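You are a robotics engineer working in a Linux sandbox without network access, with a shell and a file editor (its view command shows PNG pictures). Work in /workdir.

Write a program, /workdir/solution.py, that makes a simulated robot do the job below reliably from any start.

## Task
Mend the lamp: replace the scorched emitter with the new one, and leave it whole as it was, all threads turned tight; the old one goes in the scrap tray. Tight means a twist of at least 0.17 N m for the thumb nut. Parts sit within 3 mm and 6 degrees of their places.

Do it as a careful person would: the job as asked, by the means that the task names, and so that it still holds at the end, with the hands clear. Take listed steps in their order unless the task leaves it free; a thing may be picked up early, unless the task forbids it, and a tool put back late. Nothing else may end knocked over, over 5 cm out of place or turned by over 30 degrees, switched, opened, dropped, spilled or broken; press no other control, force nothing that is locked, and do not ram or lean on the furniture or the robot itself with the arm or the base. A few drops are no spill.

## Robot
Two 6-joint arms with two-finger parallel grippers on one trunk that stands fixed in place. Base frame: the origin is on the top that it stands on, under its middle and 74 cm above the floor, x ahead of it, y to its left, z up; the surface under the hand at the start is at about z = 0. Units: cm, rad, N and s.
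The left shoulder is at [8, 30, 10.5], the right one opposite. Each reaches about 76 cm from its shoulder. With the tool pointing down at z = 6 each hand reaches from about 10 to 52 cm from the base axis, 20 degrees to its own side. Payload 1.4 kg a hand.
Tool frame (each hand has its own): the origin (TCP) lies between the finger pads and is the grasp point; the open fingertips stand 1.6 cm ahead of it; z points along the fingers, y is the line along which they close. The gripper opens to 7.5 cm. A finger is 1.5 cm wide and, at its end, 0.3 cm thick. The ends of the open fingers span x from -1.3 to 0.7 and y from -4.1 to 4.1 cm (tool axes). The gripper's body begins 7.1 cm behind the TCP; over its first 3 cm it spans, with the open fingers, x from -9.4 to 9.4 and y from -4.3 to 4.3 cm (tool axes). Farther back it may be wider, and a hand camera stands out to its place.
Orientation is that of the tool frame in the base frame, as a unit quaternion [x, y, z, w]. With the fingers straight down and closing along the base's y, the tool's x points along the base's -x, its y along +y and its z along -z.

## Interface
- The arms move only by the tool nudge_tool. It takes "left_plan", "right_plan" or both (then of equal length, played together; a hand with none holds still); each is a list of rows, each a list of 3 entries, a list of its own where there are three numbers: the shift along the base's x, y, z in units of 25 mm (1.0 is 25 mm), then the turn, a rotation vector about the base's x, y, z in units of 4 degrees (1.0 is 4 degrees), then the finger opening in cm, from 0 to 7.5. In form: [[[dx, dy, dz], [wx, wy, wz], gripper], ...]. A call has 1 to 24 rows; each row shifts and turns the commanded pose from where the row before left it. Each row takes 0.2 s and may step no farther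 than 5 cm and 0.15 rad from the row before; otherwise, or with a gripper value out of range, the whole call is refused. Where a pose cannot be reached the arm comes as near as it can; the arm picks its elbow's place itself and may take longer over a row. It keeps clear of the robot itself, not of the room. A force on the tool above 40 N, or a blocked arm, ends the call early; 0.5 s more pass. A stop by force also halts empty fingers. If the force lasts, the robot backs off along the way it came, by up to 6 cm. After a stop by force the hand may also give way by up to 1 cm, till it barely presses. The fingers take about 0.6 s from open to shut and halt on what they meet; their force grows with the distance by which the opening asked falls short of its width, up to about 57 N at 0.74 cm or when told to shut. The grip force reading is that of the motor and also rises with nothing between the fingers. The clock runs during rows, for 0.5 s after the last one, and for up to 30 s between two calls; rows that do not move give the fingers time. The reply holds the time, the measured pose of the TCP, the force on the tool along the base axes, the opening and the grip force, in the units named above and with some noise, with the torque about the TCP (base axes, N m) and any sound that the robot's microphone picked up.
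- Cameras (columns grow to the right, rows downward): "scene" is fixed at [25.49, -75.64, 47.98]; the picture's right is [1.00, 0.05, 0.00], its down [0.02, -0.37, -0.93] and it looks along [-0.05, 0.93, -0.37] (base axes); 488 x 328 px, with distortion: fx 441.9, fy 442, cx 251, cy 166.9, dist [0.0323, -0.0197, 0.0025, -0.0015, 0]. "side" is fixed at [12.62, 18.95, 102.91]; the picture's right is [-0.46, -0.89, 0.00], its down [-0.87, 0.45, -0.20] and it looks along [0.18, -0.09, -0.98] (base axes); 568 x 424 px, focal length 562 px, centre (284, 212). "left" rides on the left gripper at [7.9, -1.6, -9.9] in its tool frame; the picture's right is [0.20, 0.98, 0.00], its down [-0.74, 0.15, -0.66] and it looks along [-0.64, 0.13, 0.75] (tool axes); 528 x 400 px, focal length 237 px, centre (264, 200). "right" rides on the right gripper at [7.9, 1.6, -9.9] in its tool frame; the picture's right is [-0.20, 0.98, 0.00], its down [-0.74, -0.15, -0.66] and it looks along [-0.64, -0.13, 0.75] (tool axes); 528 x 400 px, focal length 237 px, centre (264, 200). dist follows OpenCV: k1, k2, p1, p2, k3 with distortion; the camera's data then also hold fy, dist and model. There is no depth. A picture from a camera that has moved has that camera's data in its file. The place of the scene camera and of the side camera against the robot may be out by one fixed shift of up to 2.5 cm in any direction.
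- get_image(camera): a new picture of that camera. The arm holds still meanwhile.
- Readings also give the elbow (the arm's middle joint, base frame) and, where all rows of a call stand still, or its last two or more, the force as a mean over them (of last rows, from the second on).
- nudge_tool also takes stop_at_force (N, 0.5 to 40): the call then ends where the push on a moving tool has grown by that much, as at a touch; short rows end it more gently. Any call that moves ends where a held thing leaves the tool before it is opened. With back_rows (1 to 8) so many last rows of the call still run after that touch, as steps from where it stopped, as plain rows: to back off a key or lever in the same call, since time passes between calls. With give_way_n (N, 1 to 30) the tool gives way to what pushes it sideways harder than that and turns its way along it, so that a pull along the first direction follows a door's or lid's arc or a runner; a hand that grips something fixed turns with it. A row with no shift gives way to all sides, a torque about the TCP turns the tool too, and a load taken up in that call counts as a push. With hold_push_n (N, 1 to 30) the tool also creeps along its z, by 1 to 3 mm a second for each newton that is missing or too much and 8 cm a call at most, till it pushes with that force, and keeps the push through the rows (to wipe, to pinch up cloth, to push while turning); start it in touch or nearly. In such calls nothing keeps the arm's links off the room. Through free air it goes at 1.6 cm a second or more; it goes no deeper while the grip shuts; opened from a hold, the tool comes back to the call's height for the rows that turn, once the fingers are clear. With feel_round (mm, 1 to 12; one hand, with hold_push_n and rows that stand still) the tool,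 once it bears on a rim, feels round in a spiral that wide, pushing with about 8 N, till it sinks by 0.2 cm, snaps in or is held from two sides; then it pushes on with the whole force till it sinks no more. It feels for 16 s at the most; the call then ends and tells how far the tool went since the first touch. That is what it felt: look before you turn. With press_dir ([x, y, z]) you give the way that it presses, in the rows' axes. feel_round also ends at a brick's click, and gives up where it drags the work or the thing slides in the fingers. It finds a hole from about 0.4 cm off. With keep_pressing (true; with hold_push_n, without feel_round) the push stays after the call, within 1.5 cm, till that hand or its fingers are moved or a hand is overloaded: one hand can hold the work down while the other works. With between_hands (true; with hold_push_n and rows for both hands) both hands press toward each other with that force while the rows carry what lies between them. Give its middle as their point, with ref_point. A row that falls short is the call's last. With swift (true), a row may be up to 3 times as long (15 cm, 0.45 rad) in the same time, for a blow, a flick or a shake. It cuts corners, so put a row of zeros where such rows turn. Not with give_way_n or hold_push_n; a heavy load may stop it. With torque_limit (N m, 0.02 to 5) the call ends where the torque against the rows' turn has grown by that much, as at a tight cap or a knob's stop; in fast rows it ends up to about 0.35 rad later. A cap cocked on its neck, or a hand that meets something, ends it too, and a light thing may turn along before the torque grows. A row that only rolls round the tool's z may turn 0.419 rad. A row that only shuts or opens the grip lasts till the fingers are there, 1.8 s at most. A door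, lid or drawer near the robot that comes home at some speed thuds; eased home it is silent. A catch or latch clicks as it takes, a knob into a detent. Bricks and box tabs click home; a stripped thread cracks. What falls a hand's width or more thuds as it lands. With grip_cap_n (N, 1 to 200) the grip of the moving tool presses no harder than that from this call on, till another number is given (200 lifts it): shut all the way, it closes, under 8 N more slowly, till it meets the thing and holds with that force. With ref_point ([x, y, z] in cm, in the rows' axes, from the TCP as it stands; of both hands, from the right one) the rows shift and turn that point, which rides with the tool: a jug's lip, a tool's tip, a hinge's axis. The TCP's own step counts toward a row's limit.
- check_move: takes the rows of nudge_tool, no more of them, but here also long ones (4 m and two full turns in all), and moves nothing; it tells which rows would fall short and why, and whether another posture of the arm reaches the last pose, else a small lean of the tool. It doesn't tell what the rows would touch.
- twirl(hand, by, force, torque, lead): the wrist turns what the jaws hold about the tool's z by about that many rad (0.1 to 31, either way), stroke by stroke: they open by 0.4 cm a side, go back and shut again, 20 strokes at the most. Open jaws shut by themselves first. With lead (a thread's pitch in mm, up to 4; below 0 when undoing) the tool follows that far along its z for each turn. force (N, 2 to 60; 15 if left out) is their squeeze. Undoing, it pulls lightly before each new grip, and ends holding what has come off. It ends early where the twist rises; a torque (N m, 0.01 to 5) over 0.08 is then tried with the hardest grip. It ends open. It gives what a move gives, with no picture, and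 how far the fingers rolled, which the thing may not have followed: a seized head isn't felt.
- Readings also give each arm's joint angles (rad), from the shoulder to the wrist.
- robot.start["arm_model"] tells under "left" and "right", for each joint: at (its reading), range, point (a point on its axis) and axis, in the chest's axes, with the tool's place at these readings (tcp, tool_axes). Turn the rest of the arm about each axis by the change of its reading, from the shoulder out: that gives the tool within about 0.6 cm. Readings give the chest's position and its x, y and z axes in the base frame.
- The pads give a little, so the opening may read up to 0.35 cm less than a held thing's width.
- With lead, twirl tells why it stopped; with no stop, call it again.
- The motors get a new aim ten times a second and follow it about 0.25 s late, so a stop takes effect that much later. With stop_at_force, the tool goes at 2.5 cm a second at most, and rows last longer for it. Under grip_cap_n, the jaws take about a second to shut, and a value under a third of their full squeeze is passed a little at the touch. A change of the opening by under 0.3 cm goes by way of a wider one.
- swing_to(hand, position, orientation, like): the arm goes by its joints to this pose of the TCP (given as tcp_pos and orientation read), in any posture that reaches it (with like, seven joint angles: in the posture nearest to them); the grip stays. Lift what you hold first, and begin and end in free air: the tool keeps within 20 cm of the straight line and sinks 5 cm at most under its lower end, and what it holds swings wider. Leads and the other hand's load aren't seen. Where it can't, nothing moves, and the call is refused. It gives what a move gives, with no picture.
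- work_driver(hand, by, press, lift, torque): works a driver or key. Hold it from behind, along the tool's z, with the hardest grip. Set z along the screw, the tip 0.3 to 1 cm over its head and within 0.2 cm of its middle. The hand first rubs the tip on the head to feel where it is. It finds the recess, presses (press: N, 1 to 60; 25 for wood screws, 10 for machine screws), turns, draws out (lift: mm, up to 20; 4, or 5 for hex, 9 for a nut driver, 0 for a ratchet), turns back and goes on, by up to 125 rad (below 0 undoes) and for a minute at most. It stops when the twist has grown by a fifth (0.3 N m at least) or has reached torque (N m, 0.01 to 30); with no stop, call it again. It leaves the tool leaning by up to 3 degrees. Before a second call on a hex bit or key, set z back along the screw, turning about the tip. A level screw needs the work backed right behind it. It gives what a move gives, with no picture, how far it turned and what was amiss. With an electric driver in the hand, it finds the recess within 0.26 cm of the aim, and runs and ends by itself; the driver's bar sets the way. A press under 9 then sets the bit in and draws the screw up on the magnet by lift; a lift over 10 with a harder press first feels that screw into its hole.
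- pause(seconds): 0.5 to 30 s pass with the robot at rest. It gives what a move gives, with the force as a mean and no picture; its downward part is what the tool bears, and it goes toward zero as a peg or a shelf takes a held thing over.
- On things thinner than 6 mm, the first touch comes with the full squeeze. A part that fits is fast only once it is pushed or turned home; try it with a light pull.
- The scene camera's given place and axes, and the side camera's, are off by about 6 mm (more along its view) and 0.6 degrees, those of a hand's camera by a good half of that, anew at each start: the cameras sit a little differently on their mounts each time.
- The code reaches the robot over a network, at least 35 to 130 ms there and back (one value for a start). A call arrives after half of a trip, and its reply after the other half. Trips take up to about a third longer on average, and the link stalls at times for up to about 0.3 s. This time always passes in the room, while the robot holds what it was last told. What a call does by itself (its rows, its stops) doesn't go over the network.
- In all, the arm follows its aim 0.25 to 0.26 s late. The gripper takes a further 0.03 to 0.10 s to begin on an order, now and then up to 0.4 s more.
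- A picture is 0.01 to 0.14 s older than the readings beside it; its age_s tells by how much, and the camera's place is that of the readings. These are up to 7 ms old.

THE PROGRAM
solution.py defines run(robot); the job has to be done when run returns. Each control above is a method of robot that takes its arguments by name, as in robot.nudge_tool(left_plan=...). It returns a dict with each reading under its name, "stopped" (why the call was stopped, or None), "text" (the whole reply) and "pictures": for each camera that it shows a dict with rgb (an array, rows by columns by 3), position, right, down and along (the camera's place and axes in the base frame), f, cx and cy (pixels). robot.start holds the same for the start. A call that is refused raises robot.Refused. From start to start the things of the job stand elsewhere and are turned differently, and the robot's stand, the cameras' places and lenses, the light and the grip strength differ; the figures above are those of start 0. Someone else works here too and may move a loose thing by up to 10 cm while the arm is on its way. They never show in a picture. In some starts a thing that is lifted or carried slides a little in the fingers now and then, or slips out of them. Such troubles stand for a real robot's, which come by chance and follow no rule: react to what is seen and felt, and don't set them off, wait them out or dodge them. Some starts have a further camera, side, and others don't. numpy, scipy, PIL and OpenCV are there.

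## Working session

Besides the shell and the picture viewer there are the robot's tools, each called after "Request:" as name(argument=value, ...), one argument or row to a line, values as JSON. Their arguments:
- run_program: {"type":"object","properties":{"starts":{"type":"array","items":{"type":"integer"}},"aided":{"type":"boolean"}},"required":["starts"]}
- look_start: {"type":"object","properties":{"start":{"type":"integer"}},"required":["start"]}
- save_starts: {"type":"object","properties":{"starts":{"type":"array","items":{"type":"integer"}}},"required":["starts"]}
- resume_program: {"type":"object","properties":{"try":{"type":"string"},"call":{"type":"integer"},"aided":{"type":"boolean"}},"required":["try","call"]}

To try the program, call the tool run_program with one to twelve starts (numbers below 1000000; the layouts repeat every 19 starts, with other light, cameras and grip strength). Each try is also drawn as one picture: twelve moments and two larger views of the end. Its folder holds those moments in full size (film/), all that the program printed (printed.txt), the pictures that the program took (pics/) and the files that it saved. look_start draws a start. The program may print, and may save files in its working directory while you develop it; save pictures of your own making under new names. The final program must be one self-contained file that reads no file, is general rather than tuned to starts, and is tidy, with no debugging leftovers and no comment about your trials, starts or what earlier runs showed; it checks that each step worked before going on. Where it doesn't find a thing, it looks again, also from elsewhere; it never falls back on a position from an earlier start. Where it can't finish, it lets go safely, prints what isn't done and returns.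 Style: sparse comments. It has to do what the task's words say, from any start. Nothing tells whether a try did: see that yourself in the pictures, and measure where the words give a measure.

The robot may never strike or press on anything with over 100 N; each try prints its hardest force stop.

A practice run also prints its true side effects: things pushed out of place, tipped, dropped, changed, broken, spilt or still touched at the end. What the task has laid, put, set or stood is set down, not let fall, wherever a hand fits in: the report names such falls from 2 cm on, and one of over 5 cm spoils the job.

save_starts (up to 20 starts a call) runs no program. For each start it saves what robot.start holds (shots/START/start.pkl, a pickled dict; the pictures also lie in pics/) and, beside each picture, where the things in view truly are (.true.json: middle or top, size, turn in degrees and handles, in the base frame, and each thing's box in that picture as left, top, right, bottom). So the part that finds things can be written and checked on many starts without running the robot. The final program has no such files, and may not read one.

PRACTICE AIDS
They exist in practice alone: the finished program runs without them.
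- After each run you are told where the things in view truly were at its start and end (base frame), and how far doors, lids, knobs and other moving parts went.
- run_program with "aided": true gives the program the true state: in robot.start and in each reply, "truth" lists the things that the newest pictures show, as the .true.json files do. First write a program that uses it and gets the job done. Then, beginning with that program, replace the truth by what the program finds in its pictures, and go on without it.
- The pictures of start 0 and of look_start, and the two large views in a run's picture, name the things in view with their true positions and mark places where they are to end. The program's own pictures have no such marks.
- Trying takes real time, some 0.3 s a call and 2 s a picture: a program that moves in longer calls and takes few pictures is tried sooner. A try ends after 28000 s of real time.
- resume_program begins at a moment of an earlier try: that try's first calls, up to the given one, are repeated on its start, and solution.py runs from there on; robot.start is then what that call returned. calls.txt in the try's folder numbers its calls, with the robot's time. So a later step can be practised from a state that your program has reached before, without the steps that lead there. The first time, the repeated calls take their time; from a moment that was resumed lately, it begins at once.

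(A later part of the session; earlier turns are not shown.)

```bash
cd /workdir && wc -l src/*.py logw.py && cat src/a_geom.py src/b_vision.py
```

```text
  130 src/a_geom.py
  280 src/b_vision.py
  111 src/c_models.py
   79 src/c_view.py
  180 src/d_arm.py
  207 src/e_bench.py
  147 src/f_hand.py
  452 src/g_job.py
  246 src/h_nuts.py
   37 logw.py
 1869 total
"""Replaces the scorched emitter of the UV lamp. Lengths in cm, angles in rad, poses as 4x4 matrices."""
import contextlib
import functools
import itertools

import cv2
import numpy as np
from scipy.optimize import least_squares
from scipy.spatial import ConvexHull
from scipy.spatial.transform import Rotation

DEG = np.pi / 180
X, Y, Z = np.eye(3)
RANDOM = np.random.default_rng(0)


# ---------------------------------------------------------------- geometry

def rot(vector):
    return cv2.Rodrigues(np.asarray(vector, float))[0]


def rotvec(R):
    return Rotation.from_matrix(R).as_rotvec()


def pose(p=(0, 0, 0), R=np.eye(3)):
    T = np.eye(4)
    T[:3, :3], T[:3, 3] = R, p
    return T


def poses(points, rotations):
    shape = np.broadcast_shapes(points.shape[:-1], rotations.shape[:-2])
    T = np.zeros(shape + (4, 4), np.float32)
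    T[..., :3, :3], T[..., :3, 3], T[..., 3, 3] = rotations, points, 1
    return T.reshape(-1, 4, 4)


def flat(x, y, z=0.0, yaw=0.0):
    return pose((x, y, z), rot(yaw * Z))


def inv(T):
    return pose(-T[:3, :3].T @ T[:3, 3], T[:3, :3].T)


def apply(T, points):
    return np.asarray(points, float) @ T[:3, :3].T + T[:3, 3]


def step(twist):
    return pose(twist[:3], rot(twist[3:]))


def twist_of(T):
    return np.r_[T[:3, 3], rotvec(T[:3, :3])]


def raised(T, height):
    return pose(height * Z) @ T


def yaw_of(T):
    return np.arctan2(T[1, 0], T[0, 0])


def tilt_of(T):
    return np.arccos(np.clip(T[2, 2], -1, 1))


def angle_between(a, b):
    return np.arccos(np.clip(unit(a) @ unit(b), -1, 1))


def swing(a, b):
    """The least turn, as a rotation vector, that takes direction a to direction b."""
    return unit(np.cross(a, b) + 1e-8 * Y) * angle_between(a, b)


def toward(angle):
    return np.array([np.cos(angle), np.sin(angle)])


def wrap(angle):
    return (angle + np.pi) % (2 * np.pi) - np.pi


def unit(v):
    return v / np.maximum(np.linalg.norm(v, axis=-1, keepdims=True), 1e-9)


def norm(v):
    return np.linalg.norm(v, axis=-1)


def corners(low, high):
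    return np.array(list(itertools.product(*zip(low, high))), float)


def grid(xs, ys):
    return np.stack(np.meshgrid(xs, ys, 0.0, indexing='ij'), axis=-1).reshape(-1, 3)


class Solid:
    """A convex body."""

    def __init__(self, points):
        self.points = np.asarray(points, float)
        hull = ConvexHull(self.points)
        planes = np.unique(hull.equations.round(6), axis=0)
        self.normals, self.offsets, self.faces = planes[:, :3], planes[:, 3], self.points[hull.simplices]

    def skin(self, spacing):
        """Points spread over the surface."""
        a, b, c = self.faces.transpose(1, 0, 2)
        area = np.cumsum(norm(np.cross(b - a, c - a)) / 2)
        which = np.searchsorted(area, np.arange(0, area[-1], spacing ** 2))
        return (self.faces[which] * RANDOM.dirichlet((1, 1, 1), len(which))[..., None]).sum(axis=1)

    def distance(self, points):
        return (points @ self.normals.T + self.offsets).max(axis=-1)

    def hides(self, eye, points, margin):
        a = points @ self.normals.T + self.offsets - margin
        b = eye @ self.normals.T + self.offsets - margin
        t = a / np.where(abs(a - b) < 1e-9, 1e-9, a - b)
        enter = np.where(a > 0, np.where(b > 0, 9, t), 0).max(axis=1)
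        leave = np.where((b > 0) & (a <= 0), t, 1).min(axis=1)
        return enter < leave


# ---------------------------------------------------------------- edge models

BLURS = (2.5, 1.4, 0.8, 0.55)
TABLE, OPAQUE, RED, WARM, GREY, PALE, DARK, BLACK, CLEAR = range(9)
DIRECTIONS = unit(np.array([p for p in itertools.product(range(-3, 4), repeat=3) if np.abs(p).max() == 3], np.float32))


class Model:
    """Edges, round outlines, coloured specks and the solids that may hide them."""

    def __init__(self):
        self.edges = np.zeros((0, 7))  # point, tangent, weight
        self.rounds = np.zeros((0, 8))  # point on the axis, axis, signed radius, weight
        self.specks = np.zeros((0, 4))  # point, colour
        self.solids, self.aspects = [], {}

    def outline(self):
        return np.vstack([solid.points for solid in self.solids])

    def middle(self):
        return (self.outline.min(axis=0) + self.outline.max(axis=0)) / 2

    def radius(self):
        return norm(self.outline - self.middle).max()

    def colour(self):
        return np.bincount(self.specks[:, 3].astype(int)).argmax()

    def line(self, a, b, n, weight=1.0):
        a, b = np.array(a, float), np.array(b, float)
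        points = a + ((np.arange(n) + 0.7) / (n + 0.4))[:, None] * (b - a)
        self.edges = np.vstack([self.edges, np.c_[points, np.tile(np.r_[unit(b - a), weight], (n, 1))]])
        return self

    def rectangle(self, hx, hy, z, nx, ny, weight=1.0):
        for s in (-1, 1):
            self.line((-hx, s * hy, z), (hx, s * hy, z), nx, weight)
            self.line((s * hx, -hy, z), (s * hx, hy, z), ny, weight)
        return self

    def uprights(self, hx, hy, z0, z1, n, weight=1.0):
        for x, y in itertools.product((-hx, hx), (-hy, hy)):
            self.line((x, y, z0), (x, y, z1), n, weight)
        return self

    def circle(self, x, y, z, radius, n, weight=1.0):
        a = np.arange(n) * 2 * np.pi / n
        c, s, one = np.cos(a), np.sin(a), np.ones(n)
        self.edges = np.vstack([self.edges, np.c_[x + radius * c, y + radius * s, z * one, -s, c, 0 * one, weight * one]])
        return self

    def block(self, hx, hy, z0, z1):
        self.solids.append(Solid(corners((-hx, -hy, z0), (hx, hy, z1))))
        return self

    def rod(self, a, b, radius, n, weight=1.0):
        a, b = np.array(a, float), np.array(b, float)
        axis = unit(b - a)
        points = a + ((np.arange(n) + 0.5) / max(n, 1))[:, None] * (b - a)
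        for r in (-radius, radius):
            self.rounds = np.vstack([self.rounds, np.c_[points, np.tile(np.r_[axis, r, weight], (n, 1))]])
        u = unit(np.cross(axis, X))
        ring = radius * np.array([rot(axis * k * np.pi / 8) @ u for k in range(16)])
        self.solids.append(Solid(np.vstack([a + ring, b + ring])))
        return self

    def painted(self, colour_at):
        twin = Model().plus(self, pose())
        points = np.vstack([solid.skin(self.radius / 8) for solid in self.solids])
        colours = np.broadcast_to(colour_at(*points.T), len(points))
        twin.specks = np.c_[points, colours][colours != CLEAR]
        return twin

    def plus(self, other, T):
        both = Model()
        for kind in ('edges', 'rounds'):
            rows = getattr(other, kind).copy()
            rows[:, :3], rows[:, 3:6] = apply(T, rows[:, :3]), rows[:, 3:6] @ T[:3, :3].T
            setattr(both, kind, np.vstack([getattr(self, kind), rows]))
        both.specks = np.vstack([self.specks, np.c_[apply(T, other.specks[:, :3]), other.specks[:, 3]]])
        both.solids = self.solids + [Solid(apply(T, s.points)) for s in other.solids]
        return both

    def samples(self, eye):
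        centre, axis, radius = self.rounds[:, :3], self.rounds[:, 3:6], self.rounds[:, 6:7]
        sight = eye - centre
        sight -= axis * (sight * axis).sum(axis=1, keepdims=True)
        sine = np.clip(abs(radius) / (norm(sight)[:, None] + 1e-9), 0, 0.9)
        rim = centre + abs(radius) * sine * unit(sight) + radius * np.sqrt(1 - sine ** 2) * np.cross(axis, unit(sight))
        return np.vstack([self.edges, np.c_[rim, axis, self.rounds[:, 7]]])

    def hides(self, eye, points, margin=-0.004):
        return np.any([np.zeros(len(points), bool)] + [solid.hides(eye, points, margin) for solid in self.solids], axis=0)

    def aspect(self, key):
        """Some of the edges and specks that show toward one of the DIRECTIONS."""
        if key not in self.aspects:
            eye = self.middle + 20 * DIRECTIONS[key]
            shown = [rows[~self.hides(eye, rows[:, :3])].astype(np.float32) for rows in (self.samples(eye), self.specks)]
            weight = np.cumsum(shown[0][:, 6])
            self.aspects[key] = (shown[0][np.searchsorted(weight, np.linspace(0, weight[-1], 80, endpoint=False))],
                                 shown[1][np.linspace(0, len(shown[1]) - 1, 48).astype(int)])
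        return self.aspects[key]

    def shown(self, places):
        """Edges and specks for each of many poses in a camera's frame."""
        eyes = -(places[:, None, :3, 3] @ places[:, :3, :3])[:, 0] - self.middle
        keys, which = np.unique((eyes @ DIRECTIONS.T).argmax(axis=1), return_inverse=True)
        return [np.array(rows)[which] for rows in zip(*map(self.aspect, keys))]


class Fit:
    def __init__(self, T, score=0.0, support=0.0, count=0, cov=np.eye(6)):
        self.T, self.score, self.support, self.count, self.cov = T, score, support, count, cov


class Picture:
    """A camera picture. Poses given to it are in the camera's frame: x right, y down, z along."""

    def __init__(self, data):
        self.rgb = np.asarray(data['rgb'], np.float32)
        self.f, self.centre = float(data['f']), np.array([data['cx'], data['cy']]) - 0.5
        if data.get('dist') is not None:
            K = np.array([[self.f, 0, self.centre[0]], [0, self.f, self.centre[1]], [0, 0, 1]])
            self.rgb = cv2.undistort(self.rgb, K, np.asarray(data['dist'], float))
        axes = np.array([data['right'], data['down'], data['along']], float).T
        self.told = pose(data['position'], Rotation.from_matrix(axes).as_matrix())
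        self.size = np.array(self.rgb.shape[1::-1])
        self.soft = cv2.GaussianBlur(self.rgb, (0, 0), 0.7)
        self.gx = cv2.Scharr(self.soft, -1, 1, 0, scale=1 / 32)
        self.gy = cv2.Scharr(self.soft, -1, 0, 1, scale=1 / 32)
        self.blind = np.zeros(self.rgb.shape[:2], np.uint8)
        self.rough = [2 * cv2.GaussianBlur(g, (0, 0), 1.3) for g in (self.gx, self.gy)]

    def project(self, points):
        return self.f * points[..., :2] / np.maximum(points[..., 2:], 0.2) + self.centre

    def pixels(self, points):
        at = np.clip(self.project(points) + 0.5, 0, self.size - 1).astype(int)
        return at[..., 1], at[..., 0]

    def rays(self, pixels):
        pixels = np.asarray(pixels, float)
        return np.concatenate([(pixels - self.centre) / self.f, np.ones(pixels.shape[:-1] + (1,))], axis=-1)

    def shadow(self, hulls, margin):
        """The pixels that these convex bodies cover."""
        mask = np.zeros(self.rgb.shape[:2], np.uint8)
        for hull in hulls:
            if hull[:, 2].min() > 0:
                cv2.fillConvexPoly(mask, cv2.convexHull(self.project(hull).round().astype(np.int32)), 1)
        return cv2.dilate(mask, disc(margin))

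    def open_to_view(self, points, others=()):
        uv = self.project(points)
        inside = (points[:, 2] > 1) & (uv > 2).all(axis=1) & (uv < self.size - 3).all(axis=1)
        for other, place in others:
            back = inv(place)
            inside &= ~other.hides(back[:3, 3], apply(back, points), 0.08)
        return inside & (self.blind[self.pixels(points)] == 0)

    def visible(self, model, T, others=()):
        eye = inv(T)[:3, 3]
        rows = model.samples(eye)
        points = apply(T, rows[:, :3])
        return rows, self.open_to_view(points, others) & ~model.hides(eye, rows[:, :3])

    def normals(self, rows, T):
        uv = self.project(apply(T, rows[:, :3]))
        along = unit(self.project(apply(T, rows[:, :3] + 0.01 * rows[:, 3:6])) - uv)
        return uv, along[:, ::-1] * (1, -1)

    def strength(self, uv, normal, offsets):
        """How strong an edge that runs across each normal is, at these offsets along it."""
        along = normal[:, ::-1] * (-1, 1)
        gx = gy = 0
        for aside in (-1.0, 0.0, 1.0):
            at = ((uv + aside * along)[:, None] + offsets[None, :, None] * normal[:, None]).astype(np.float32)
            gx = gx + cv2.remap(self.gx, at, None, cv2.INTER_CUBIC) / 3
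            gy = gy + cv2.remap(self.gy, at, None, cv2.INTER_CUBIC) / 3
        nx, ny = normal[:, 0, None, None], normal[:, 1, None, None]
        return norm(gx * nx + gy * ny), norm(gy * nx - gx * ny)

    def crossings(self, uv, normal, reach):
        """Offsets and merits of the best few edges near each sample."""
        offsets = np.arange(-reach, reach + 0.01, 0.5)
        across, askew = self.strength(uv, normal, offsets)
        before, here, after = across[:, :-2], across[:, 1:-1], across[:, 2:]
        merit = edge_merit(here, askew[:, 1:-1]) * ((here > before) & (here >= after))
        where = offsets[1:-1] + 0.25 * (after - before) / np.maximum(2 * here - before - after, 1e-6) * (merit > 0)
        best = np.argsort(-merit, axis=1)[:, :4]
        return np.take_along_axis(where, best, 1), np.take_along_axis(merit, best, 1)

    def jacobian(self, rows, T, normal):
        points = apply(T, rows[:, :3])
        depth = points[:, 2:]
        slope = np.c_[normal, -(normal * points[:, :2]).sum(axis=1, keepdims=True) / depth] * self.f / depth
        slope = slope @ T[:3, :3]
        return np.c_[slope, np.cross(rows[:, :3], slope)]

    def scores(self, rows, places):
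        """A rough match of edge samples for each of many poses, good to about two pixels."""
        turned = places[:, :3, :3].transpose(0, 2, 1)
        points = rows[..., :3] @ turned + places[:, None, :3, 3]
        uv = self.project(points)
        along = unit(self.project(points + 0.01 * rows[..., 3:6] @ turned) - uv).astype(np.float32)
        gx, gy = (cv2.remap(g, uv.astype(np.float32), None, cv2.INTER_LINEAR) for g in self.rough)
        tx, ty = along[..., :1], along[..., 1:]
        return edge_merit(norm(gx * ty - gy * tx), norm(gx * tx + gy * ty)).mean(axis=1)

    def refine(self, model, T, prior, stiffness, others=(), blurs=BLURS):
        return refine([(self, model, others)], T, prior, stiffness, blurs)

    def shifts(self, model, T, reach, others=(), count=3):
        """The model's best places within so many pixels, as poses."""
        rows, keep = self.visible(model, T, others)
        rows = rows[keep][::1 + keep.sum() // 300]
        if len(rows) < 8:
            return [T]
        uv, normal = self.normals(rows, T)
        span = int(1.5 * reach) + 1
        merit = edge_merit(*self.strength(uv, normal, np.arange(-span, span + 1.0))) * rows[:, 6:]
        grid = np.stack(np.meshgrid(*[np.arange(-reach, reach + 1)] * 2), axis=-1)
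        score = merit[np.arange(len(rows)), (grid @ normal.T).round().astype(int) + span].sum(axis=-1).astype(np.float32)
        score = score - cv2.GaussianBlur(score, (0, 0), 3)
        peaks = np.argwhere(score == cv2.dilate(score, np.ones((5, 5), np.uint8)))
        peaks = sorted(peaks, key=lambda p: -score[tuple(p)])[:count]
        middle = apply(T, rows[:, :3].mean(axis=0))
        moved = [unit(self.rays(self.project(middle) + grid[tuple(p)])) * norm(middle) for p in peaks]
        return [pose(m - middle) @ T for m in moved]

    def locate(self, model, prior, stiffness, others=(), reach=12, count=3):
        starts = [prior] + self.shifts(model, prior, reach, others, count)
        return max((self.refine(model, T, prior, stiffness, others) for T in starts), key=lambda fit: fit.score)


def refine(sights, T, prior, stiffness, blurs=BLURS):
    """Pulls models onto the edges of their pictures; stiffness is the inverse covariance about the prior pose."""
    for blur in blurs:
        found = []
        for picture, model, others in sights:
            rows, keep = picture.visible(model, T, others)
            if keep.sum() >= 8:
                start, normal = picture.normals(rows[keep], T)
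                found.append((picture, rows[keep], start, normal, *picture.crossings(start, normal, np.ceil(2 + 2 * blur))))
        if not found:
            return Fit(T)
        for _ in range(4):
            away = twist_of(inv(prior) @ T)
            H, pull, hits, total = stiffness.copy(), -stiffness @ away, 0.0, 0.0
            for picture, rows, start, normal, where, merit in found:
                miss = where - ((picture.project(apply(T, rows[:, :3])) - start) * normal).sum(axis=1, keepdims=True)
                belief = merit * np.exp(-0.5 * (miss / blur) ** 2)
                share = belief / (belief.sum(axis=1, keepdims=True) + 0.15) * rows[:, 6:] / blur ** 2
                J = picture.jacobian(rows, T, normal)
                H += J.T @ (J * share.sum(axis=1, keepdims=True))
                pull += J.T @ (share * miss).sum(axis=1)
                hits += (merit * np.exp(-0.5 * (miss / 0.7) ** 2)).max(axis=1) @ rows[:, 6]
                total += rows[:, 6].sum()
            T = T @ step(np.linalg.solve(H, pull))
    return Fit(T, hits - 0.3 * total - 0.25 * away @ stiffness @ away, hits / total, total, np.linalg.inv(H))


def edge_merit(across, askew):
    clean = np.maximum(across - 1.2 * askew - 1.0, 0)
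    return clean / (clean + 3.0)


def disc(size):
    return cv2.getStructuringElement(cv2.MORPH_ELLIPSE, (size, size))


def springs(shift, turn):
    return np.diag(1 / np.r_[np.broadcast_to(shift, 3), np.broadcast_to(turn, 3)] ** 2)
```

```bash
cd /workdir && cat src/c_models.py src/c_view.py
```

```text
# ---------------------------------------------------------------- shapes of the gripper

FINGER_FRONT = ((0.63, 0.281, 1.45), (0.64, 0.752, -1.2), (0.665, 0.929, -1.7), (0.665, 1.603, -3.3), (0.673, 2.225, -4.8))
FINGER_BACK = ((-0.764, 0.017, 1.202), (-1.864, 0.026, -0.023), (-3.464, 0.135, -1.823), (-5.064, 0.239, -3.61))
# Cuts through a finger: z, x from, x to, y from, y to.
FINGER_CUTS = ((1.6, -0.45, 0.62, 0.0, 0.27), (-1.3, -3.0, 0.68, 0.08, 0.78), (-4.0, -5.5, 0.75, 0.2, 1.9),
               (-5.2, -10.0, 0.8, 0.25, 2.4), (-7.1, -10.0, 0.85, 0.3, 2.7))
TIP = 1.6


def finger_edges(gap, side):
    model = Model()
    for s in (-1, 1):
        def at(x, y, z):
            return x, s * (y + gap / 2), z
        for a, b, n in zip(FINGER_FRONT, FINGER_FRONT[1:], (20, 4, 14, 14)):
            model.line(at(*a), at(*b), n)
        if gap / 2 + 1.65 * s * side > 1:
            for a, b in zip(FINGER_BACK, FINGER_BACK[1:]):
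                model.line(at(*a), at(*b), 10)
        model.line(at(0.56, 0.08, 1.57), at(0.56, 0.2, 1.57), 3, 3.0)
        model.line(at(0.56, -0.022, 1.0), at(0.87, 0.277, -5.6), 20, 0.3)
    model.line((0.612, side * (gap / 2 - 3.1), -6.382), (0.612, side * (gap / 2 - 1.8), -6.382), 12)
    return model.line((0.649, -side * (gap / 2 + 0.8), -6.19), (0.649, -side * (gap / 2 + 2.3), -6.19), 12)


def finger_hulls(gap):
    cuts = [corners((x0, y0 + gap / 2, z), (x1, y1 + gap / 2, z))[::2] for z, x0, x1, y0, y1 in FINGER_CUTS]
    return [np.vstack(pair) * (1, s, 1) for s in (-1, 1) for pair in zip(cuts, cuts[1:])]


PALM, WRIST = corners((-10, -4.4, -11), (0.9, 4.4, -6.3)), corners((-13, -3.5, -19), (9.6, 3.5, -9.8))
FINGER_SKIN = np.vstack([np.vstack([hull, Solid(hull).skin(0.7 - 0.15 * hull[0, 2])]) for hull in finger_hulls(0.01)])
HAND_SKIN = np.vstack([PALM, WRIST, Solid(PALM).skin(1.8), Solid(WRIST).skin(2.4)])


def gripper_points(gap):
    return np.vstack([FINGER_SKIN + gap / 2 * np.sign(FINGER_SKIN) * Y, HAND_SKIN])


def find_mount(shots, told, side):
    """The tool's pose in the hand camera's frame, from the fingers' outlines at known openings."""
    sights = [(picture, finger_edges(gap, side), ()) for picture, gap in shots]
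    tries = told @ np.array([pose(d) for d in itertools.product(np.arange(-1.2, 1.21, 0.15), repeat=3)])
    scores = sum(picture.scores(model.edges[::2], tries) for picture, model, _ in sights)
    about_lens = np.eye(6)
    about_lens[:3, 3:] = -np.cross(inv(told)[:3, 3], np.eye(3)).T
    stiffness = about_lens.T @ springs(0.1, 0.002) @ about_lens
    return max((refine(sights, tries[i], told, stiffness) for i in np.argsort(-scores)[:3]), key=lambda fit: fit.support)


# ---------------------------------------------------------------- shapes of the lamp

STUD_Y, STUD_TOP, PIN_TOP = 3.4, 7.9, 5.6
SINK_TOP, FRAME_FOOT, NUT_FOOT = 5.0, 6.2, 7.2
LABEL = corners((-2.85, -3.2, 4.0), (-2.8, 3.2, 5.0))


def body_model():
    model = Model().rectangle(3.97, 7.47, 0.75, 24, 36).block(3.97, 7.47, 0, 0.75)
    for x, y in itertools.product((-3.01, 3.01), (-6.61, 6.61)):
        model.circle(x, y, 1.04, 0.437, 10).circle(x, y, 1.04, 0.145, 6)
    model.rectangle(2.8, 4.79, 4.99, 16, 24).uprights(2.8, 4.79, 0.75, 4.99, 8).block(2.8, 4.79, 0.75, 4.99)
    for s in (-1, 1):
        model.line((-2.8, s * 4.79, 0.75), (2.8, s * 4.79, 0.75), 16).line((-2.83, s * 3.11, 4.06), (-2.83, s * 3.11, 4.96), 3)
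        model.rod((0, s * STUD_Y, SINK_TOP), (0, s * STUD_Y, 7.75), 0.294, 12).circle(0, s * STUD_Y, 7.88, 0.211, 12)
    return model.line((-2.83, -3.11, 4.06), (-2.83, 3.11, 4.06), 14).rod((0, -4.79, 2.5), (0, -6.5, 2.5), 0.58, 6)


def emitter_model():
    model = Model().rectangle(1.8, 2.0, 1.2, 14, 14).rectangle(1.8, 2.0, 0.01, 14, 14).block(1.8, 2.0, 0.01, 1.2)
    model.uprights(1.8, 2.0, 0, 1.2, 4).rectangle(1.212, 1.212, 1.247, 10, 10)
    for x, y in itertools.product(0.562 * np.arange(-1.5, 2), repeat=2):
        model.circle(x, y, 1.25, 0.209, 8, 0.3)
    return model.circle(-1.305, 1.5, 1.2, 0.242, 14).circle(1.305, -1.5, 1.2, 0.242, 14)


def frame_model():
    model = Model().rectangle(2.19, 4.595, 1.0, 16, 30).rectangle(2.19, 4.595, 0.02, 16, 30).block(2.19, 4.595, 0.02, 1.0)
    model.uprights(2.19, 4.595, 0, 1.0, 3).circle(0, 0, 1.0, 1.54, 36)
    return model.circle(0, STUD_Y, 1.0, 0.385, 14).circle(0, -STUD_Y, 1.0, 0.385, 14)


def nut_model():
    model = Model().circle(0, 0, 1.507, 1.164, 36).circle(0, 0, 0.486, 1.234, 36).circle(0, 0, 1.5, 0.313, 16)
    model.circle(0, 0, 0, 0.6, 24).circle(0, 0, 0, 0.313, 16).rod((0, 0, 0), (0, 0, 0.49), 0.6, 2)
    return model.rod((0, 0, 0.49), (0, 0, 1.45), 1.23, 4)


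def tray_model():
    model = Model().rectangle(4.95, 6.47, 2.86, 24, 30).rectangle(4.81, 6.23, 0.0, 24, 30).block(4.8, 6.22, 0, 0.4)
    for axis, s in itertools.product((0, 1), (-1, 1)):
        wall = np.vstack([corners((-4.81, -6.23, 0), (4.81, 6.23, 0)), corners((-4.95, -6.47, 2.86), (4.95, 6.47, 2.86))])
        wall[wall[:, axis] * s < 0, axis] = s * (4.6, 6.1)[axis]
        model.solids.append(Solid(wall))
    return model


def on_chip(x, y, z):
    return (z > 1.19) & (abs(x) < 1.21) & (abs(y) < 1.21)


BODY = body_model().painted(lambda x, y, z: OPAQUE)
NEW_EMITTER = emitter_model().painted(lambda x, y, z: np.where(on_chip(x, y, z), PALE, WARM))
OLD_EMITTER = emitter_model().painted(lambda x, y, z: np.where(on_chip(x, y, z), DARK, WARM))
FRAME = frame_model().painted(lambda x, y, z: np.where(np.hypot(x, y) < 1.6, CLEAR, GREY))
NUT = nut_model().painted(lambda x, y, z: np.where(np.hypot(x, y) < 0.35, CLEAR, WARM))
TRAY = tray_model().painted(lambda x, y, z: RED)
LAMP = BODY.plus(FRAME, flat(0, 0, FRAME_FOOT)).plus(NUT, flat(0, STUD_Y, NUT_FOOT)).plus(NUT, flat(0, -STUD_Y, NUT_FOOT))


# ---------------------------------------------------------------- finding things in a hand camera's picture

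def colour_masks(rgb):
    r, g, b = np.log(cv2.GaussianBlur(rgb, (0, 0), 1.0) + 6).transpose(2, 0, 1)
    u, v, light = r - g, b - g, np.exp(g)
    teal = (u < -0.2) & (abs(v) < 0.3) & (light > 45)
    table_u, table_v = (np.median(np.r_[c[teal], usual]) for c, usual in ((u, -0.45), (v, 0.0)))
    table = (u < min(-0.17, table_u / 2)) & (abs(v - table_v) < 0.17) & (light > 40)
    red = (u > 0.45) & (v > -0.35 * u)
    # Brass that mirrors the table looks green.
    warm = ((u - v > 0.3) & (v < -0.15) | (v < table_v - 0.28)) & ~red
    grey = ~table & ~red & ~warm & (light > 45)
    return np.array([table, ~table, red, warm, grey, grey & (light > 60), ~table & ~red & (light < 110), rgb.max(axis=2) < 36])


class View(Picture):
    """A hand camera's picture, taken at the joint readings q. world is the base's pose in the camera's frame."""

    def __init__(self, data, mount, gap, q, tool):
        super().__init__(data)
        self.q, self.world = q, mount @ inv(tool)
        self.blind = self.shadow([apply(mount, hull) for hull in finger_hulls(gap) + [PALM]], 5)
        self.blind[[0, -1]] = self.blind[:, [0, -1]] = 1
        self.colours = colour_masks(self.rgb) & (self.blind == 0)
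        for gradient in self.rough:
            gradient[self.blind > 0] = 0

    def likeness(self, model, T, others=()):
        """The share of the model's open specks that have their colour, and the share of its near side that is open."""
        specks = model.specks[~model.hides(inv(T)[:3, 3], model.specks[:, :3])]
        points = apply(T, specks[:, :3])
        keep = self.open_to_view(points, others)
        at = self.pixels(points[keep])
        matches = np.maximum(self.colours[(specks[keep, 3].astype(int),) + at], 0.5 * self.colours[BLACK][at])
        return matches.sum() / max(keep.sum(), 1), keep.mean()

    def rate(self, model, places, edges=True):
        ratings = []
        for part in np.array_split(places, 1 + len(places) // 2000):
            rows, specks = model.shown(part)
            at = self.pixels(specks[..., :3] @ part[:, :3, :3].transpose(0, 2, 1) + part[:, None, :3, 3])
            rating = self.colours[(specks[..., 3].astype(int),) + at].mean(axis=1) + 0.6 * self.blind[at].mean(axis=1)
            ratings.append(rating + self.scores(rows, part) if edges else rating)
        return np.concatenate(ratings)

    def climb(self, model, middles, free, count=192):
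        """From many guesses at the pose of the model's middle in the base frame to its few best poses in the camera's."""
        def placed(guesses):
            return (self.world @ guesses @ pose(-model.middle)).astype(np.float32)
        middles = middles[np.argsort(-self.rate(model, placed(middles), edges=False))[:40 * count]]
        # Neighbours of a better guess come later, so that several places stay in the running.
        crowd, ranks = {}, []
        for i, cell in enumerate(np.c_[middles[:, :3, 3] / model.radius, middles[:, 2, 2]].round()):
            crowd[tuple(cell)] = crowd.get(tuple(cell), 0) + 1
            ranks.append((i + 50) * crowd[tuple(cell)])
        middles = middles[np.argsort(ranks)[:count]]
        spread = np.r_[[0.25 + 0.05 * model.radius] * 3, [0.16] * 3] * free
        for _ in range(8):
            n = len(middles)
            nudges = RANDOM.normal(size=(n, 8 + 12 * count // n, 6)) * spread
            nudges[:, 0] = 0
            turns = Rotation.from_rotvec(nudges[..., 3:].reshape(-1, 3)).as_matrix().reshape(n, -1, 3, 3)
            young = poses(middles[:, None, :3, 3] + nudges[..., :3], turns @ middles[:, None, :3, :3])
            ratings = self.rate(model, placed(young)).reshape(n, -1)
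            middles = young.reshape(n, -1, 4, 4)[np.arange(n), ratings.argmax(axis=1)]
            middles, spread = middles[np.argsort(-ratings.max(axis=1))[:max(8, int(0.6 * n))]], 0.75 * spread
        return [pose(T[:3, 3], Rotation.from_matrix(T[:3, :3]).as_matrix()) for T in placed(middles)]


def lying(model, ground, ups, turns=24):
    """Poses of the model's middle for all these points of the ground, upward axes and turns."""
    guesses = []
    for up in ups:
        tipped = Rotation.align_vectors([Z, X], [up, np.roll(up, 1)])[0].as_matrix()
        turned = np.array([rot(2 * np.pi * k / turns * Z) @ tipped for k in range(turns)])
        guesses.append(poses(ground[:, None] + ((model.middle - model.outline) @ up).max() * Z, turned))
    return np.concatenate(guesses)
```

```bash
cd /workdir && cat src/d_arm.py src/e_bench.py
```

```text
# ---------------------------------------------------------------- one arm

JOINTS = [0, 1, 3, 4, 5, 6]
DOWN = pose(R=np.diag([-1.0, 1.0, -1.0]))
# A joint rests under a command of SAG from its angle, and trails a moving command by DRAG.
SAG = np.array([0, -0.004, -0.002, -0.001, 0, 0])
DRAG = np.array([0.007, 0.019, 0.0165, 0.0135, 0.014, 0.013])
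# A command held for one row moves a joint by KICK_GAIN times what it has beyond KICK.
KICK = np.array([0.014, 0.032, 0.026, 0.022, 0.020, 0.019])
KICK_GAIN = np.array([0.3, 0.65, 0.7, 0.38, 0.38, 0.42])


class Trouble(Exception):
    pass


def downward(p, heading, lean=0.0):
    """The fingers point down, the camera looks toward the heading; lean swings the fingertips that way."""
    return flat(*p, heading) @ pose(R=rot(-lean * Y)) @ DOWN


def heading_of(T):
    return np.arctan2(-T[0, 1], T[1, 1])


class Arm:
    """Joint-wise control through the tool's rows, so that each joint's friction can be allowed for."""

    def __init__(self, robot, name):
        self.robot, self.name = robot, name
        self.side = 1 if name == 'left' else -1
        model, chest = robot.start['arm_model'][name], np.array(robot.start['chest position'])
        self.zero, self.limits = np.array(model['at'])[JOINTS], np.array(model['range'])[JOINTS]
        self.points, self.axes = np.array(model['point'])[JOINTS] + chest, unit(np.array(model['axis'])[JOINTS])
        self.home = pose(model['tcp'] + chest, Rotation.from_matrix(np.array(model['tool_axes']).T).as_matrix())
        self.foot = self.points[0, :2]
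        self.bias = np.zeros(6)
        self.kick = {1: KICK.copy(), -1: KICK.copy()}
        self.read(robot.start)
        self.sent, self.opening = self.forward(self.q), min(self.gap, 7.5)
        self.mount = inv(Picture(robot.start['pictures'][name]).told) @ self.sent

    def read(self, reply):
        self.reply = reply
        self.q = np.array(reply[self.name + '_joint angles'])[JOINTS]
        self.gap = reply[self.name + '_finger_gap']
        return reply

    def chain(self, q):
        R, t, axes, points = np.eye(3), np.zeros(3), np.empty((6, 3)), np.empty((6, 3))
        for i in range(6):
            axes[i], points[i] = R @ self.axes[i], R @ self.points[i] + t
            R = R @ rot(self.axes[i] * (q[i] - self.zero[i]))
            t = points[i] - R @ self.points[i]
        return pose(t, R) @ self.home, axes, points

    def forward(self, q):
        return self.chain(q)[0]

    def jacobian(self, q, point=(0, 0, 0)):
        T, axes, points = self.chain(q)
        return T, np.vstack([np.cross(axes, apply(T, point) - points).T, axes.T])

    def tool(self):
        return self.forward(self.q + self.bias)

    def bearing(self, p):
        return np.arctan2(p[1] - self.foot[1], p[0] - self.foot[0])

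    def solve(self, T, seed=None):
        """The joint readings at which the tool truly has this pose, or None."""
        if seed is None:
            bearing = self.bearing(apply(T, apply(inv(self.home), self.points[5])))
            q = self.zero.copy()
            q[0] = bearing * np.sign(self.axes[0, 2])
            q[5] = wrap(heading_of(T) - bearing) * np.sign(self.axes[5, 2])
        else:
            q = seed + self.bias
        for _ in range(20):
            now, J = self.jacobian(q)
            miss = np.r_[T[:3, 3] - now[:3, 3], cv2.Rodrigues(T[:3, :3] @ now[:3, :3].T)[0].ravel()]
            if abs(miss).max() < 1e-4:
                return q - self.bias
            change = np.linalg.solve(J.T @ J + 1e-9 * np.eye(6), J.T @ miss)
            q = q + change / max(1, abs(change).max() / 0.4)
        return None

    def room(self, q):
        """How far the joints are from their ends and the elbow from straight."""
        if q is None:
            return -1.0
        return min((q - self.limits[:, 0]).min(), (self.limits[:, 1] - q).min(), (q[2] - 0.3) / 2)

    def load(self, q):
        """Each joint's friction against its usual one: the shoulder's grows with the reach."""
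        return np.array([1, max(norm(self.chain(q)[2][5, :2] - self.foot), 20) / 31.5, 1, 1, 1, 1])

    def send(self, commands, opening=None, **options):
        """Plays joint commands, one a row, after the fingers have gone to the opening."""
        rows, stride = [], 3 if options.get('swift') else 1
        if opening is not None:
            self.opening = float(np.clip(opening, 0, 7.5))
            rows.append([[0, 0, 0], [0, 0, 0], self.opening])
        for q in commands:
            T = self.forward(np.clip(q + SAG, self.limits[:, 0] + 0.02, self.limits[:, 1] - 0.02))
            shift, turn = T[:3, 3] - self.sent[:3, 3], rotvec(T[:3, :3] @ self.sent[:3, :3].T)
            n = 1 + int(max(norm(shift) / 4.9, norm(turn) / 0.148) / stride)
            # The robot keeps its command to a tenth of a millimetre.
            shift = (shift / n).round(2)
            rows += [[(shift / 2.5).tolist(), (turn / DEG / 4 / n).tolist(), float(self.opening)]] * n
            self.sent = pose(self.sent[:3, 3] + n * shift, T[:3, :3])
        for i in range(0, len(rows), 24):
            reply = self.read(self.robot.nudge_tool(**{self.name + '_plan': rows[i:i + 24]}, **options))
            if reply['stopped']:
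                self.relax()
                return reply
        return reply

    def relax(self):
        """Puts the command where the arm stands."""
        self.sent = self.forward(self.q + SAG)
        orientation = Rotation.from_matrix(self.sent[:3, :3]).as_quat()
        with contextlib.suppress(self.robot.Refused):
            self.read(self.robot.swing_to(hand=self.name, position=self.sent[:3, 3].tolist(),
                                          orientation=orientation.tolist(), like=np.insert(self.q, 2, 0).tolist()))

    def fingers(self, opening, **options):
        return self.send([], opening, **options)

    def follow(self, path, rest=2, **options):
        commands, lead = [], np.zeros(6)
        for before, q in zip([self.q] + path, path):
            lead = np.clip(lead + (q - before) / 0.005, -1, 1)
            commands.append(q + DRAG * self.load(q) * lead)
        return self.send(commands + commands[-1:] * rest, **options)

    def between(self, A, B, pace=3.0):
        """Poses from A to B, round the arm's foot."""
        def spread(T):
            bearing, heading = self.bearing(T[:3, 3]), heading_of(T)
            lean = rotvec(rot(-heading * Z) @ (T @ DOWN)[:3, :3])
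            return np.r_[bearing, norm(T[:2, 3] - self.foot), T[2, 3], bearing + wrap(heading - bearing), lean]
        a, b = spread(A), spread(B)
        n = 1 + int(max(norm(B[:3, 3] - A[:3, 3]) / pace, norm(b[3:] - a[3:]) / 0.13))
        return [flat(*(self.foot + v[1] * toward(v[0])), v[2], v[3]) @ pose(R=rot(v[4:])) @ DOWN
                for v in np.linspace(a, b, n + 1)[1:]]

    def move(self, *stops, pace=3.0, **options):
        path, q = [], self.q
        for A, B in zip((self.tool(),) + stops, stops):
            for T in self.between(A, B, pace):
                q = self.solve(T, q)
                if q is None:
                    raise Trouble('a pose is out of reach')
                path.append(q)
        return self.follow(path, **options)

    def hop(self, change):
        """Moves each joint by a small angle: far ones by a held command, near ones by a short kick."""
        start, way, load = self.q, np.sign(change), self.load(self.q)
        far = abs(change) > np.array([0.007, 0.014, 0.014, 0.012, 0.012, 0.012])
        held = np.where(far, change + way * (DRAG * load + 0.002), 0)
        kick = np.where(far, held, way * load * np.where(way > 0, self.kick[1], self.kick[-1]) + change / KICK_GAIN)
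        self.send([start + held] * (3 if far.any() else 1) + [start + kick, start + change])
        short = (start + change - self.q) * way / KICK_GAIN
        for i in np.flatnonzero((way != 0) & ~far):
            table = self.kick[int(way[i])]
            table[i] = np.clip(table[i] + 0.3 * np.clip(short[i], -0.012, 0.012), 0.55 * KICK[i], 1.8 * KICK[i])

    def correct(self, T, point=(0, 0, 0), height=0.15, lean=0.9 * DEG):
        """One hop toward T. The wrist, which takes finer steps, alone places the point if height and lean allow."""
        now, J = self.jacobian(self.q + self.bias, point)
        miss = np.r_[apply(T, point) - apply(now, point), rotvec(T[:3, :3] @ now[:3, :3].T)]
        change = np.r_[0, 0, 0, np.linalg.solve(J[[0, 1, 5], 3:], miss[[0, 1, 5]])]
        left = miss - J @ change
        if abs(left[2]) > height or norm(left[3:5]) > lean:
            change = np.linalg.solve(J, miss)
        self.hop(np.where(abs(change) > (0.0015, 0.002, 0.002, 0.0008, 0.001, 0.003), change, 0))


# ---------------------------------------------------------------- what is known of the bench

MAP_CORNER, MAP_SHAPE = np.array([-15, -90]), (100, 180)
CELLS = grid(*(MAP_CORNER[i] + np.arange(MAP_SHAPE[i]) for i in (0, 1)))
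TRUNK_RADIUS = 6.0
LEVEL, LOOSE = np.array([1, 1, 0.3, 0, 0, 1]), np.ones(6)


class Thing:
    def __init__(self, name, model, ups=(Z,)):
        self.name, self.model, self.ups = name, model, ups
        self.pose = self.grip = None
        self.lost, self.mounted, self.settled = True, False, False
        self.mirages = []

    def middle(self):
        return apply(self.pose, self.model.middle)

    def span(self):
        heights = apply(self.pose, self.model.outline)[:, 2]
        return heights.min(), heights.max()


def level_springs(T):
    to_base = np.kron(np.eye(2), T[:3, :3])
    return to_base.T @ springs((0.5, 0.5, 0.25), (0.005, 0.005, 0.2)) @ to_base


class Bench:
    """The things of the job, and a map of where the table is bare."""

    def __init__(self):
        self.lamp, self.tray, self.frame = Thing('lamp', BODY), Thing('scrap tray', TRAY), Thing('window frame', FRAME, (Z, X))
        self.old = Thing('scorched emitter', OLD_EMITTER, (Z, -Z, X, Y))
        self.new = Thing('new emitter', NEW_EMITTER, (Z, -Z, X, Y))
        self.nuts = [Thing('thumb nut', NUT, (Z, -Z, X)) for _ in range(2)]
        self.tray.settled = self.new.settled = True
        self.things = [self.lamp, self.tray, self.frame, self.old, self.new] + self.nuts
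        self.seen, self.bare = np.zeros(MAP_SHAPE, bool), np.zeros(MAP_SHAPE, bool)
        self.chart()

    def known(self, *but):
        return [thing for thing in self.things if not thing.lost and thing not in but]

    def others(self, view, *but):
        return [(thing.model, view.world @ thing.pose) for thing in self.known(*but)]

    def chart(self, *views):
        """Whatever is neither bare table nor a known thing is taken to stand the taller the wider it is."""
        for view in views:
            points = apply(view.world, CELLS)
            inside = (points[:, 2] > 1) & (abs(view.project(points) - view.centre) < view.size / 2 - 3).all(axis=1)
            table = cv2.erode(view.colours[TABLE].astype(np.uint8), np.ones((3, 3), np.uint8))
            self.seen |= inside.reshape(MAP_SHAPE)
            self.bare |= (inside & (table[view.pixels(points)] > 0) & (norm(points) < 65)).reshape(MAP_SHAPE)
        explained = self.bare.ravel().copy()
        for thing in self.known():
            explained |= self.distance(CELLS + thing.span()[0] * Z, [thing]) < 2.5
        self.depth = cv2.distanceTransform((~explained).reshape(MAP_SHAPE).astype(np.uint8), cv2.DIST_L2, 5).clip(0, 50)
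        self.heights = np.where(self.depth > 0, 4 + 2 * (self.depth - 1) * self.seen, 0)
        self.heights[norm(CELLS).reshape(MAP_SHAPE) < TRUNK_RADIUS] = 100

    @staticmethod
    def cells(points):
        return tuple(np.clip(points[:, :2] - MAP_CORNER + 0.5, 0, np.array(MAP_SHAPE) - 1).astype(int).T)

    @staticmethod
    def distance(points, things):
        least = np.full(len(points), 99.0)
        for thing in things:
            local = apply(inv(thing.pose), points)
            near = norm(local - thing.model.middle) < thing.model.radius + 10
            for solid in thing.model.solids:
                least[near] = np.minimum(least[near], solid.distance(local[near]))
        return least

    def clearance(self, points, *but):
        return np.minimum(points[:, 2] - self.heights[self.cells(points)], self.distance(points, self.known(*but)))

    def ground(self, points, *but):
        """The height of the level face under each point."""
        height = np.zeros(len(points))
        for thing in self.known(*but):
            for solid in thing.model.solids:
                top = apply(thing.pose, solid.points)[:, 2].max()
                over = solid.distance(apply(inv(thing.pose), points * (1, 1, 0) + (top - 0.2) * Z)) < 0
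                height = np.where(over & (points[:, 2] > top), np.maximum(height, top), height)
        return height

    def resting(self, thing, T):
        """The pose near T in which the thing lies flat on what is under it, if there is one."""
        model = thing.model
        if model is NUT and abs(T[2, 2]) < 0.9:
            T = T @ flat(0, 0, 0, np.arctan2(T[2, 1], T[2, 0]))
        up = max(np.vstack([T[:3, :3].T, -T[:3, :3].T]), key=lambda axis: axis[2])
        middle = apply(T, model.middle)
        T = pose(middle, rot(swing(up, Z)) @ T[:3, :3]) @ pose(-model.middle)
        drop = apply(T, model.outline)[:, 2].min() - self.ground(middle[None], thing)[0]
        propped = self.distance(apply(T, model.specks[:, :3]), self.known(thing)).min() < 0.6
        return raised(T, -drop) if angle_between(up, Z) < (0.02 + 0.2 / model.radius if propped else 0.35) and -1.5 < drop < 0.9 else None

    def judge(self, thing, view, fit, others):
        """The fit's score if edges and colours both bear it out."""
        likeness, shown = view.likeness(thing.model, fit.T, others)
        good = fit.support > 0.36 and likeness > 0.45 and fit.support + likeness > 1.12 and shown > 0.35
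        LOG('judge', thing.name, good, round(fit.support, 2), round(likeness, 2), round(shown, 2), round(fit.score), (inv(view.world) @ fit.T)[:3, 3], round(tilt_of(inv(view.world) @ fit.T) / DEG))
        return fit.score + 60 * likeness if good else None

    def possible(self, thing, T):
        """Whether the thing neither floats nor sticks in another."""
        skin = apply(T, thing.model.specks[:, :3])
        inside = (self.distance(skin, self.known(thing, self.tray)) < -0.15) | (skin[:, 2] < -1.3)
        return inside.mean() < 0.15 and min(skin[:, 2].min(), self.distance(skin, self.known(thing)).min()) < 1.3

    @staticmethod
    def amid_table(thing, view, T, others):
        """Whether bare table shows round the thing, as it doesn't round a printed one."""
        ring = [rot(k * np.pi / 12 * Z) @ X * (thing.model.radius + 1.2) for k in range(24)]
        points = apply(view.world, apply(T, thing.model.middle) * (1, 1, 0) + ring)
        points = points[view.open_to_view(points, others + [(thing.model, view.world @ T)])]
        return view.colours[TABLE][view.pixels(points)].sum() >= 0.5 * len(points) - 2

    def settle(self, thing, view, fit, others):
        """The fit and the pose that it stands for, laid flat where that is likely."""
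        if thing.pose is not None:
            spin = yaw_of(inv(fit.T) @ view.world @ thing.pose)
            fit.T = fit.T @ flat(0, 0, 0, spin if thing.model is NUT else np.pi * round(spin / np.pi))
        T, middle = inv(view.world) @ fit.T, thing.model.middle
        rest = self.resting(thing, T)
        if rest is not None:
            start = pose(apply(T, middle) - apply(rest, middle)) @ rest
            fit = view.refine(thing.model, view.world @ start, view.world @ rest, level_springs(rest), others)
            T = inv(view.world) @ fit.T
            rest = self.resting(thing, T)
        return fit, T if rest is None else rest

    def adopt(self, thing, view, fits):
        """Takes the best of these fits for the thing's pose and returns it."""
        others, best = self.others(view, thing), (-np.inf, None, None)
        for fit, T in [self.settle(thing, view, fit, others) for fit in fits if fit.support > 0.25]:
            score = self.judge(thing, view, fit, others)
            doubted = fit.support < 0.6 and any(norm(apply(T, thing.model.middle) - place) < 1.5 for place in thing.mirages)
            if score and score > best[0] and not doubted and self.possible(thing, T) and self.amid_table(thing, view, T, others):
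                best = score, fit, T
        if best[1]:
            thing.pose, thing.lost = best[2], False
        return best[1]

    def track(self, thing, view, twins=False):
        """Finds the thing near its last pose; with twins also in the poses that have much the same outline."""
        model, others = thing.model, self.others(view, thing)
        priors = [level_springs(thing.pose)] + [springs(0.3, 0.12 / model.radius)] * (not thing.settled)
        fits = [max((view.locate(model, view.world @ thing.pose, prior, others, 20) for prior in priors), key=lambda fit: fit.score)]
        if twins and model not in (FRAME, TRAY):
            waist = model.solids[-1].points.mean(axis=0)
            for turn in ([np.pi * X] if model is NUT else [np.pi / 2 * Z, np.pi * X, np.pi * unit(X + Y)]):
                T = fits[0].T @ pose(waist, rot(turn)) @ pose(-waist)
                if turn[2] or not thing.settled:
                    fits.append(view.refine(model, T, T, springs(0.3, 0.03), others))
        return self.adopt(thing, view, fits)

    def sift(self, thing, view):
        """Wipes the colours of the other known things, and of all that is too wide to be a part, such as the leaflet."""
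        points = apply(view.world, CELLS)
        wide = view.open_to_view(points, self.others(view, thing)) & (view.colours[GREY] | view.colours[WARM])[view.pixels(points)]
        wide = wide.reshape(MAP_SHAPE).astype(np.uint8)
        for operation, size in ((cv2.MORPH_CLOSE, 3), (cv2.MORPH_OPEN, 9), (cv2.MORPH_DILATE, 5)):
            wide = cv2.morphologyEx(wide, operation, disc(size))
        camera = inv(view.world)
        rays = view.rays(np.indices(view.size).T).reshape(-1, 3) @ camera[:3, :3].T
        wide = wide[self.cells(camera[:3, 3] - rays * camera[2, 3] / np.minimum(rays[:, 2:], -0.01))]
        view.colours[OPAQUE:] &= wide.reshape(view.blind.shape) == 0
        for other in self.known(thing):
            colour, outline = (WARM, LABEL) if other is self.lamp else (other.model.colour, other.model.outline)
            view.colours[colour] &= view.shadow([apply(view.world @ other.pose, outline)], 9) == 0

    def spot(self, thing, view, askew=False):
        """Searches the whole picture for the thing lying flat, or askew near other things."""
        self.sift(thing, view)
        model, others = thing.model, self.others(view, thing)
        spacing = 0.3 + 0.1 * model.radius
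        ground = grid(np.arange(0, 56, spacing), np.arange(-66, 66, spacing))
        ground = ground[self.depth[self.cells(ground)] < model.radius + 1.5]
        if askew:
            ground = ground[self.distance(ground, self.known(thing)) < model.radius]
        ground[:, 2] = self.ground(ground + 20 * Z, thing)
        apart = cv2.distanceTransform((~view.colours[model.colour]).astype(np.uint8), cv2.DIST_L2, 3)

        def plausible(middles):
            points = apply(view.world, middles)
            near = apart[view.pixels(points)] * points[:, 2] < 0.6 * model.radius * view.f
            near[near] = view.open_to_view(points[near], others)
            return near
        if askew:
            middles = ground[RANDOM.integers(len(ground), size=300000)] + RANDOM.uniform(0.3, 1 + model.radius, (300000, 1)) * Z
            middles = middles[plausible(middles)]
            middles = np.repeat(middles, 1 + min(20, 100000 // (1 + len(middles))), axis=0)
            guesses = poses(middles, Rotation.random(len(middles) + 1, RANDOM).as_matrix()[1:])
        else:
            guesses = lying(model, ground[plausible(ground + 2 * model.middle)], [Z] if thing.grip is None else thing.ups)
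        if not len(guesses):
            return None
        places = view.climb(model, guesses, LOOSE if askew else LEVEL, 400 if askew else 200)
        return self.adopt(thing, view, [view.refine(model, T, T, springs(0.3, 0.1) if askew else
                                                    level_springs(inv(view.world) @ T), others) for T in places])
```

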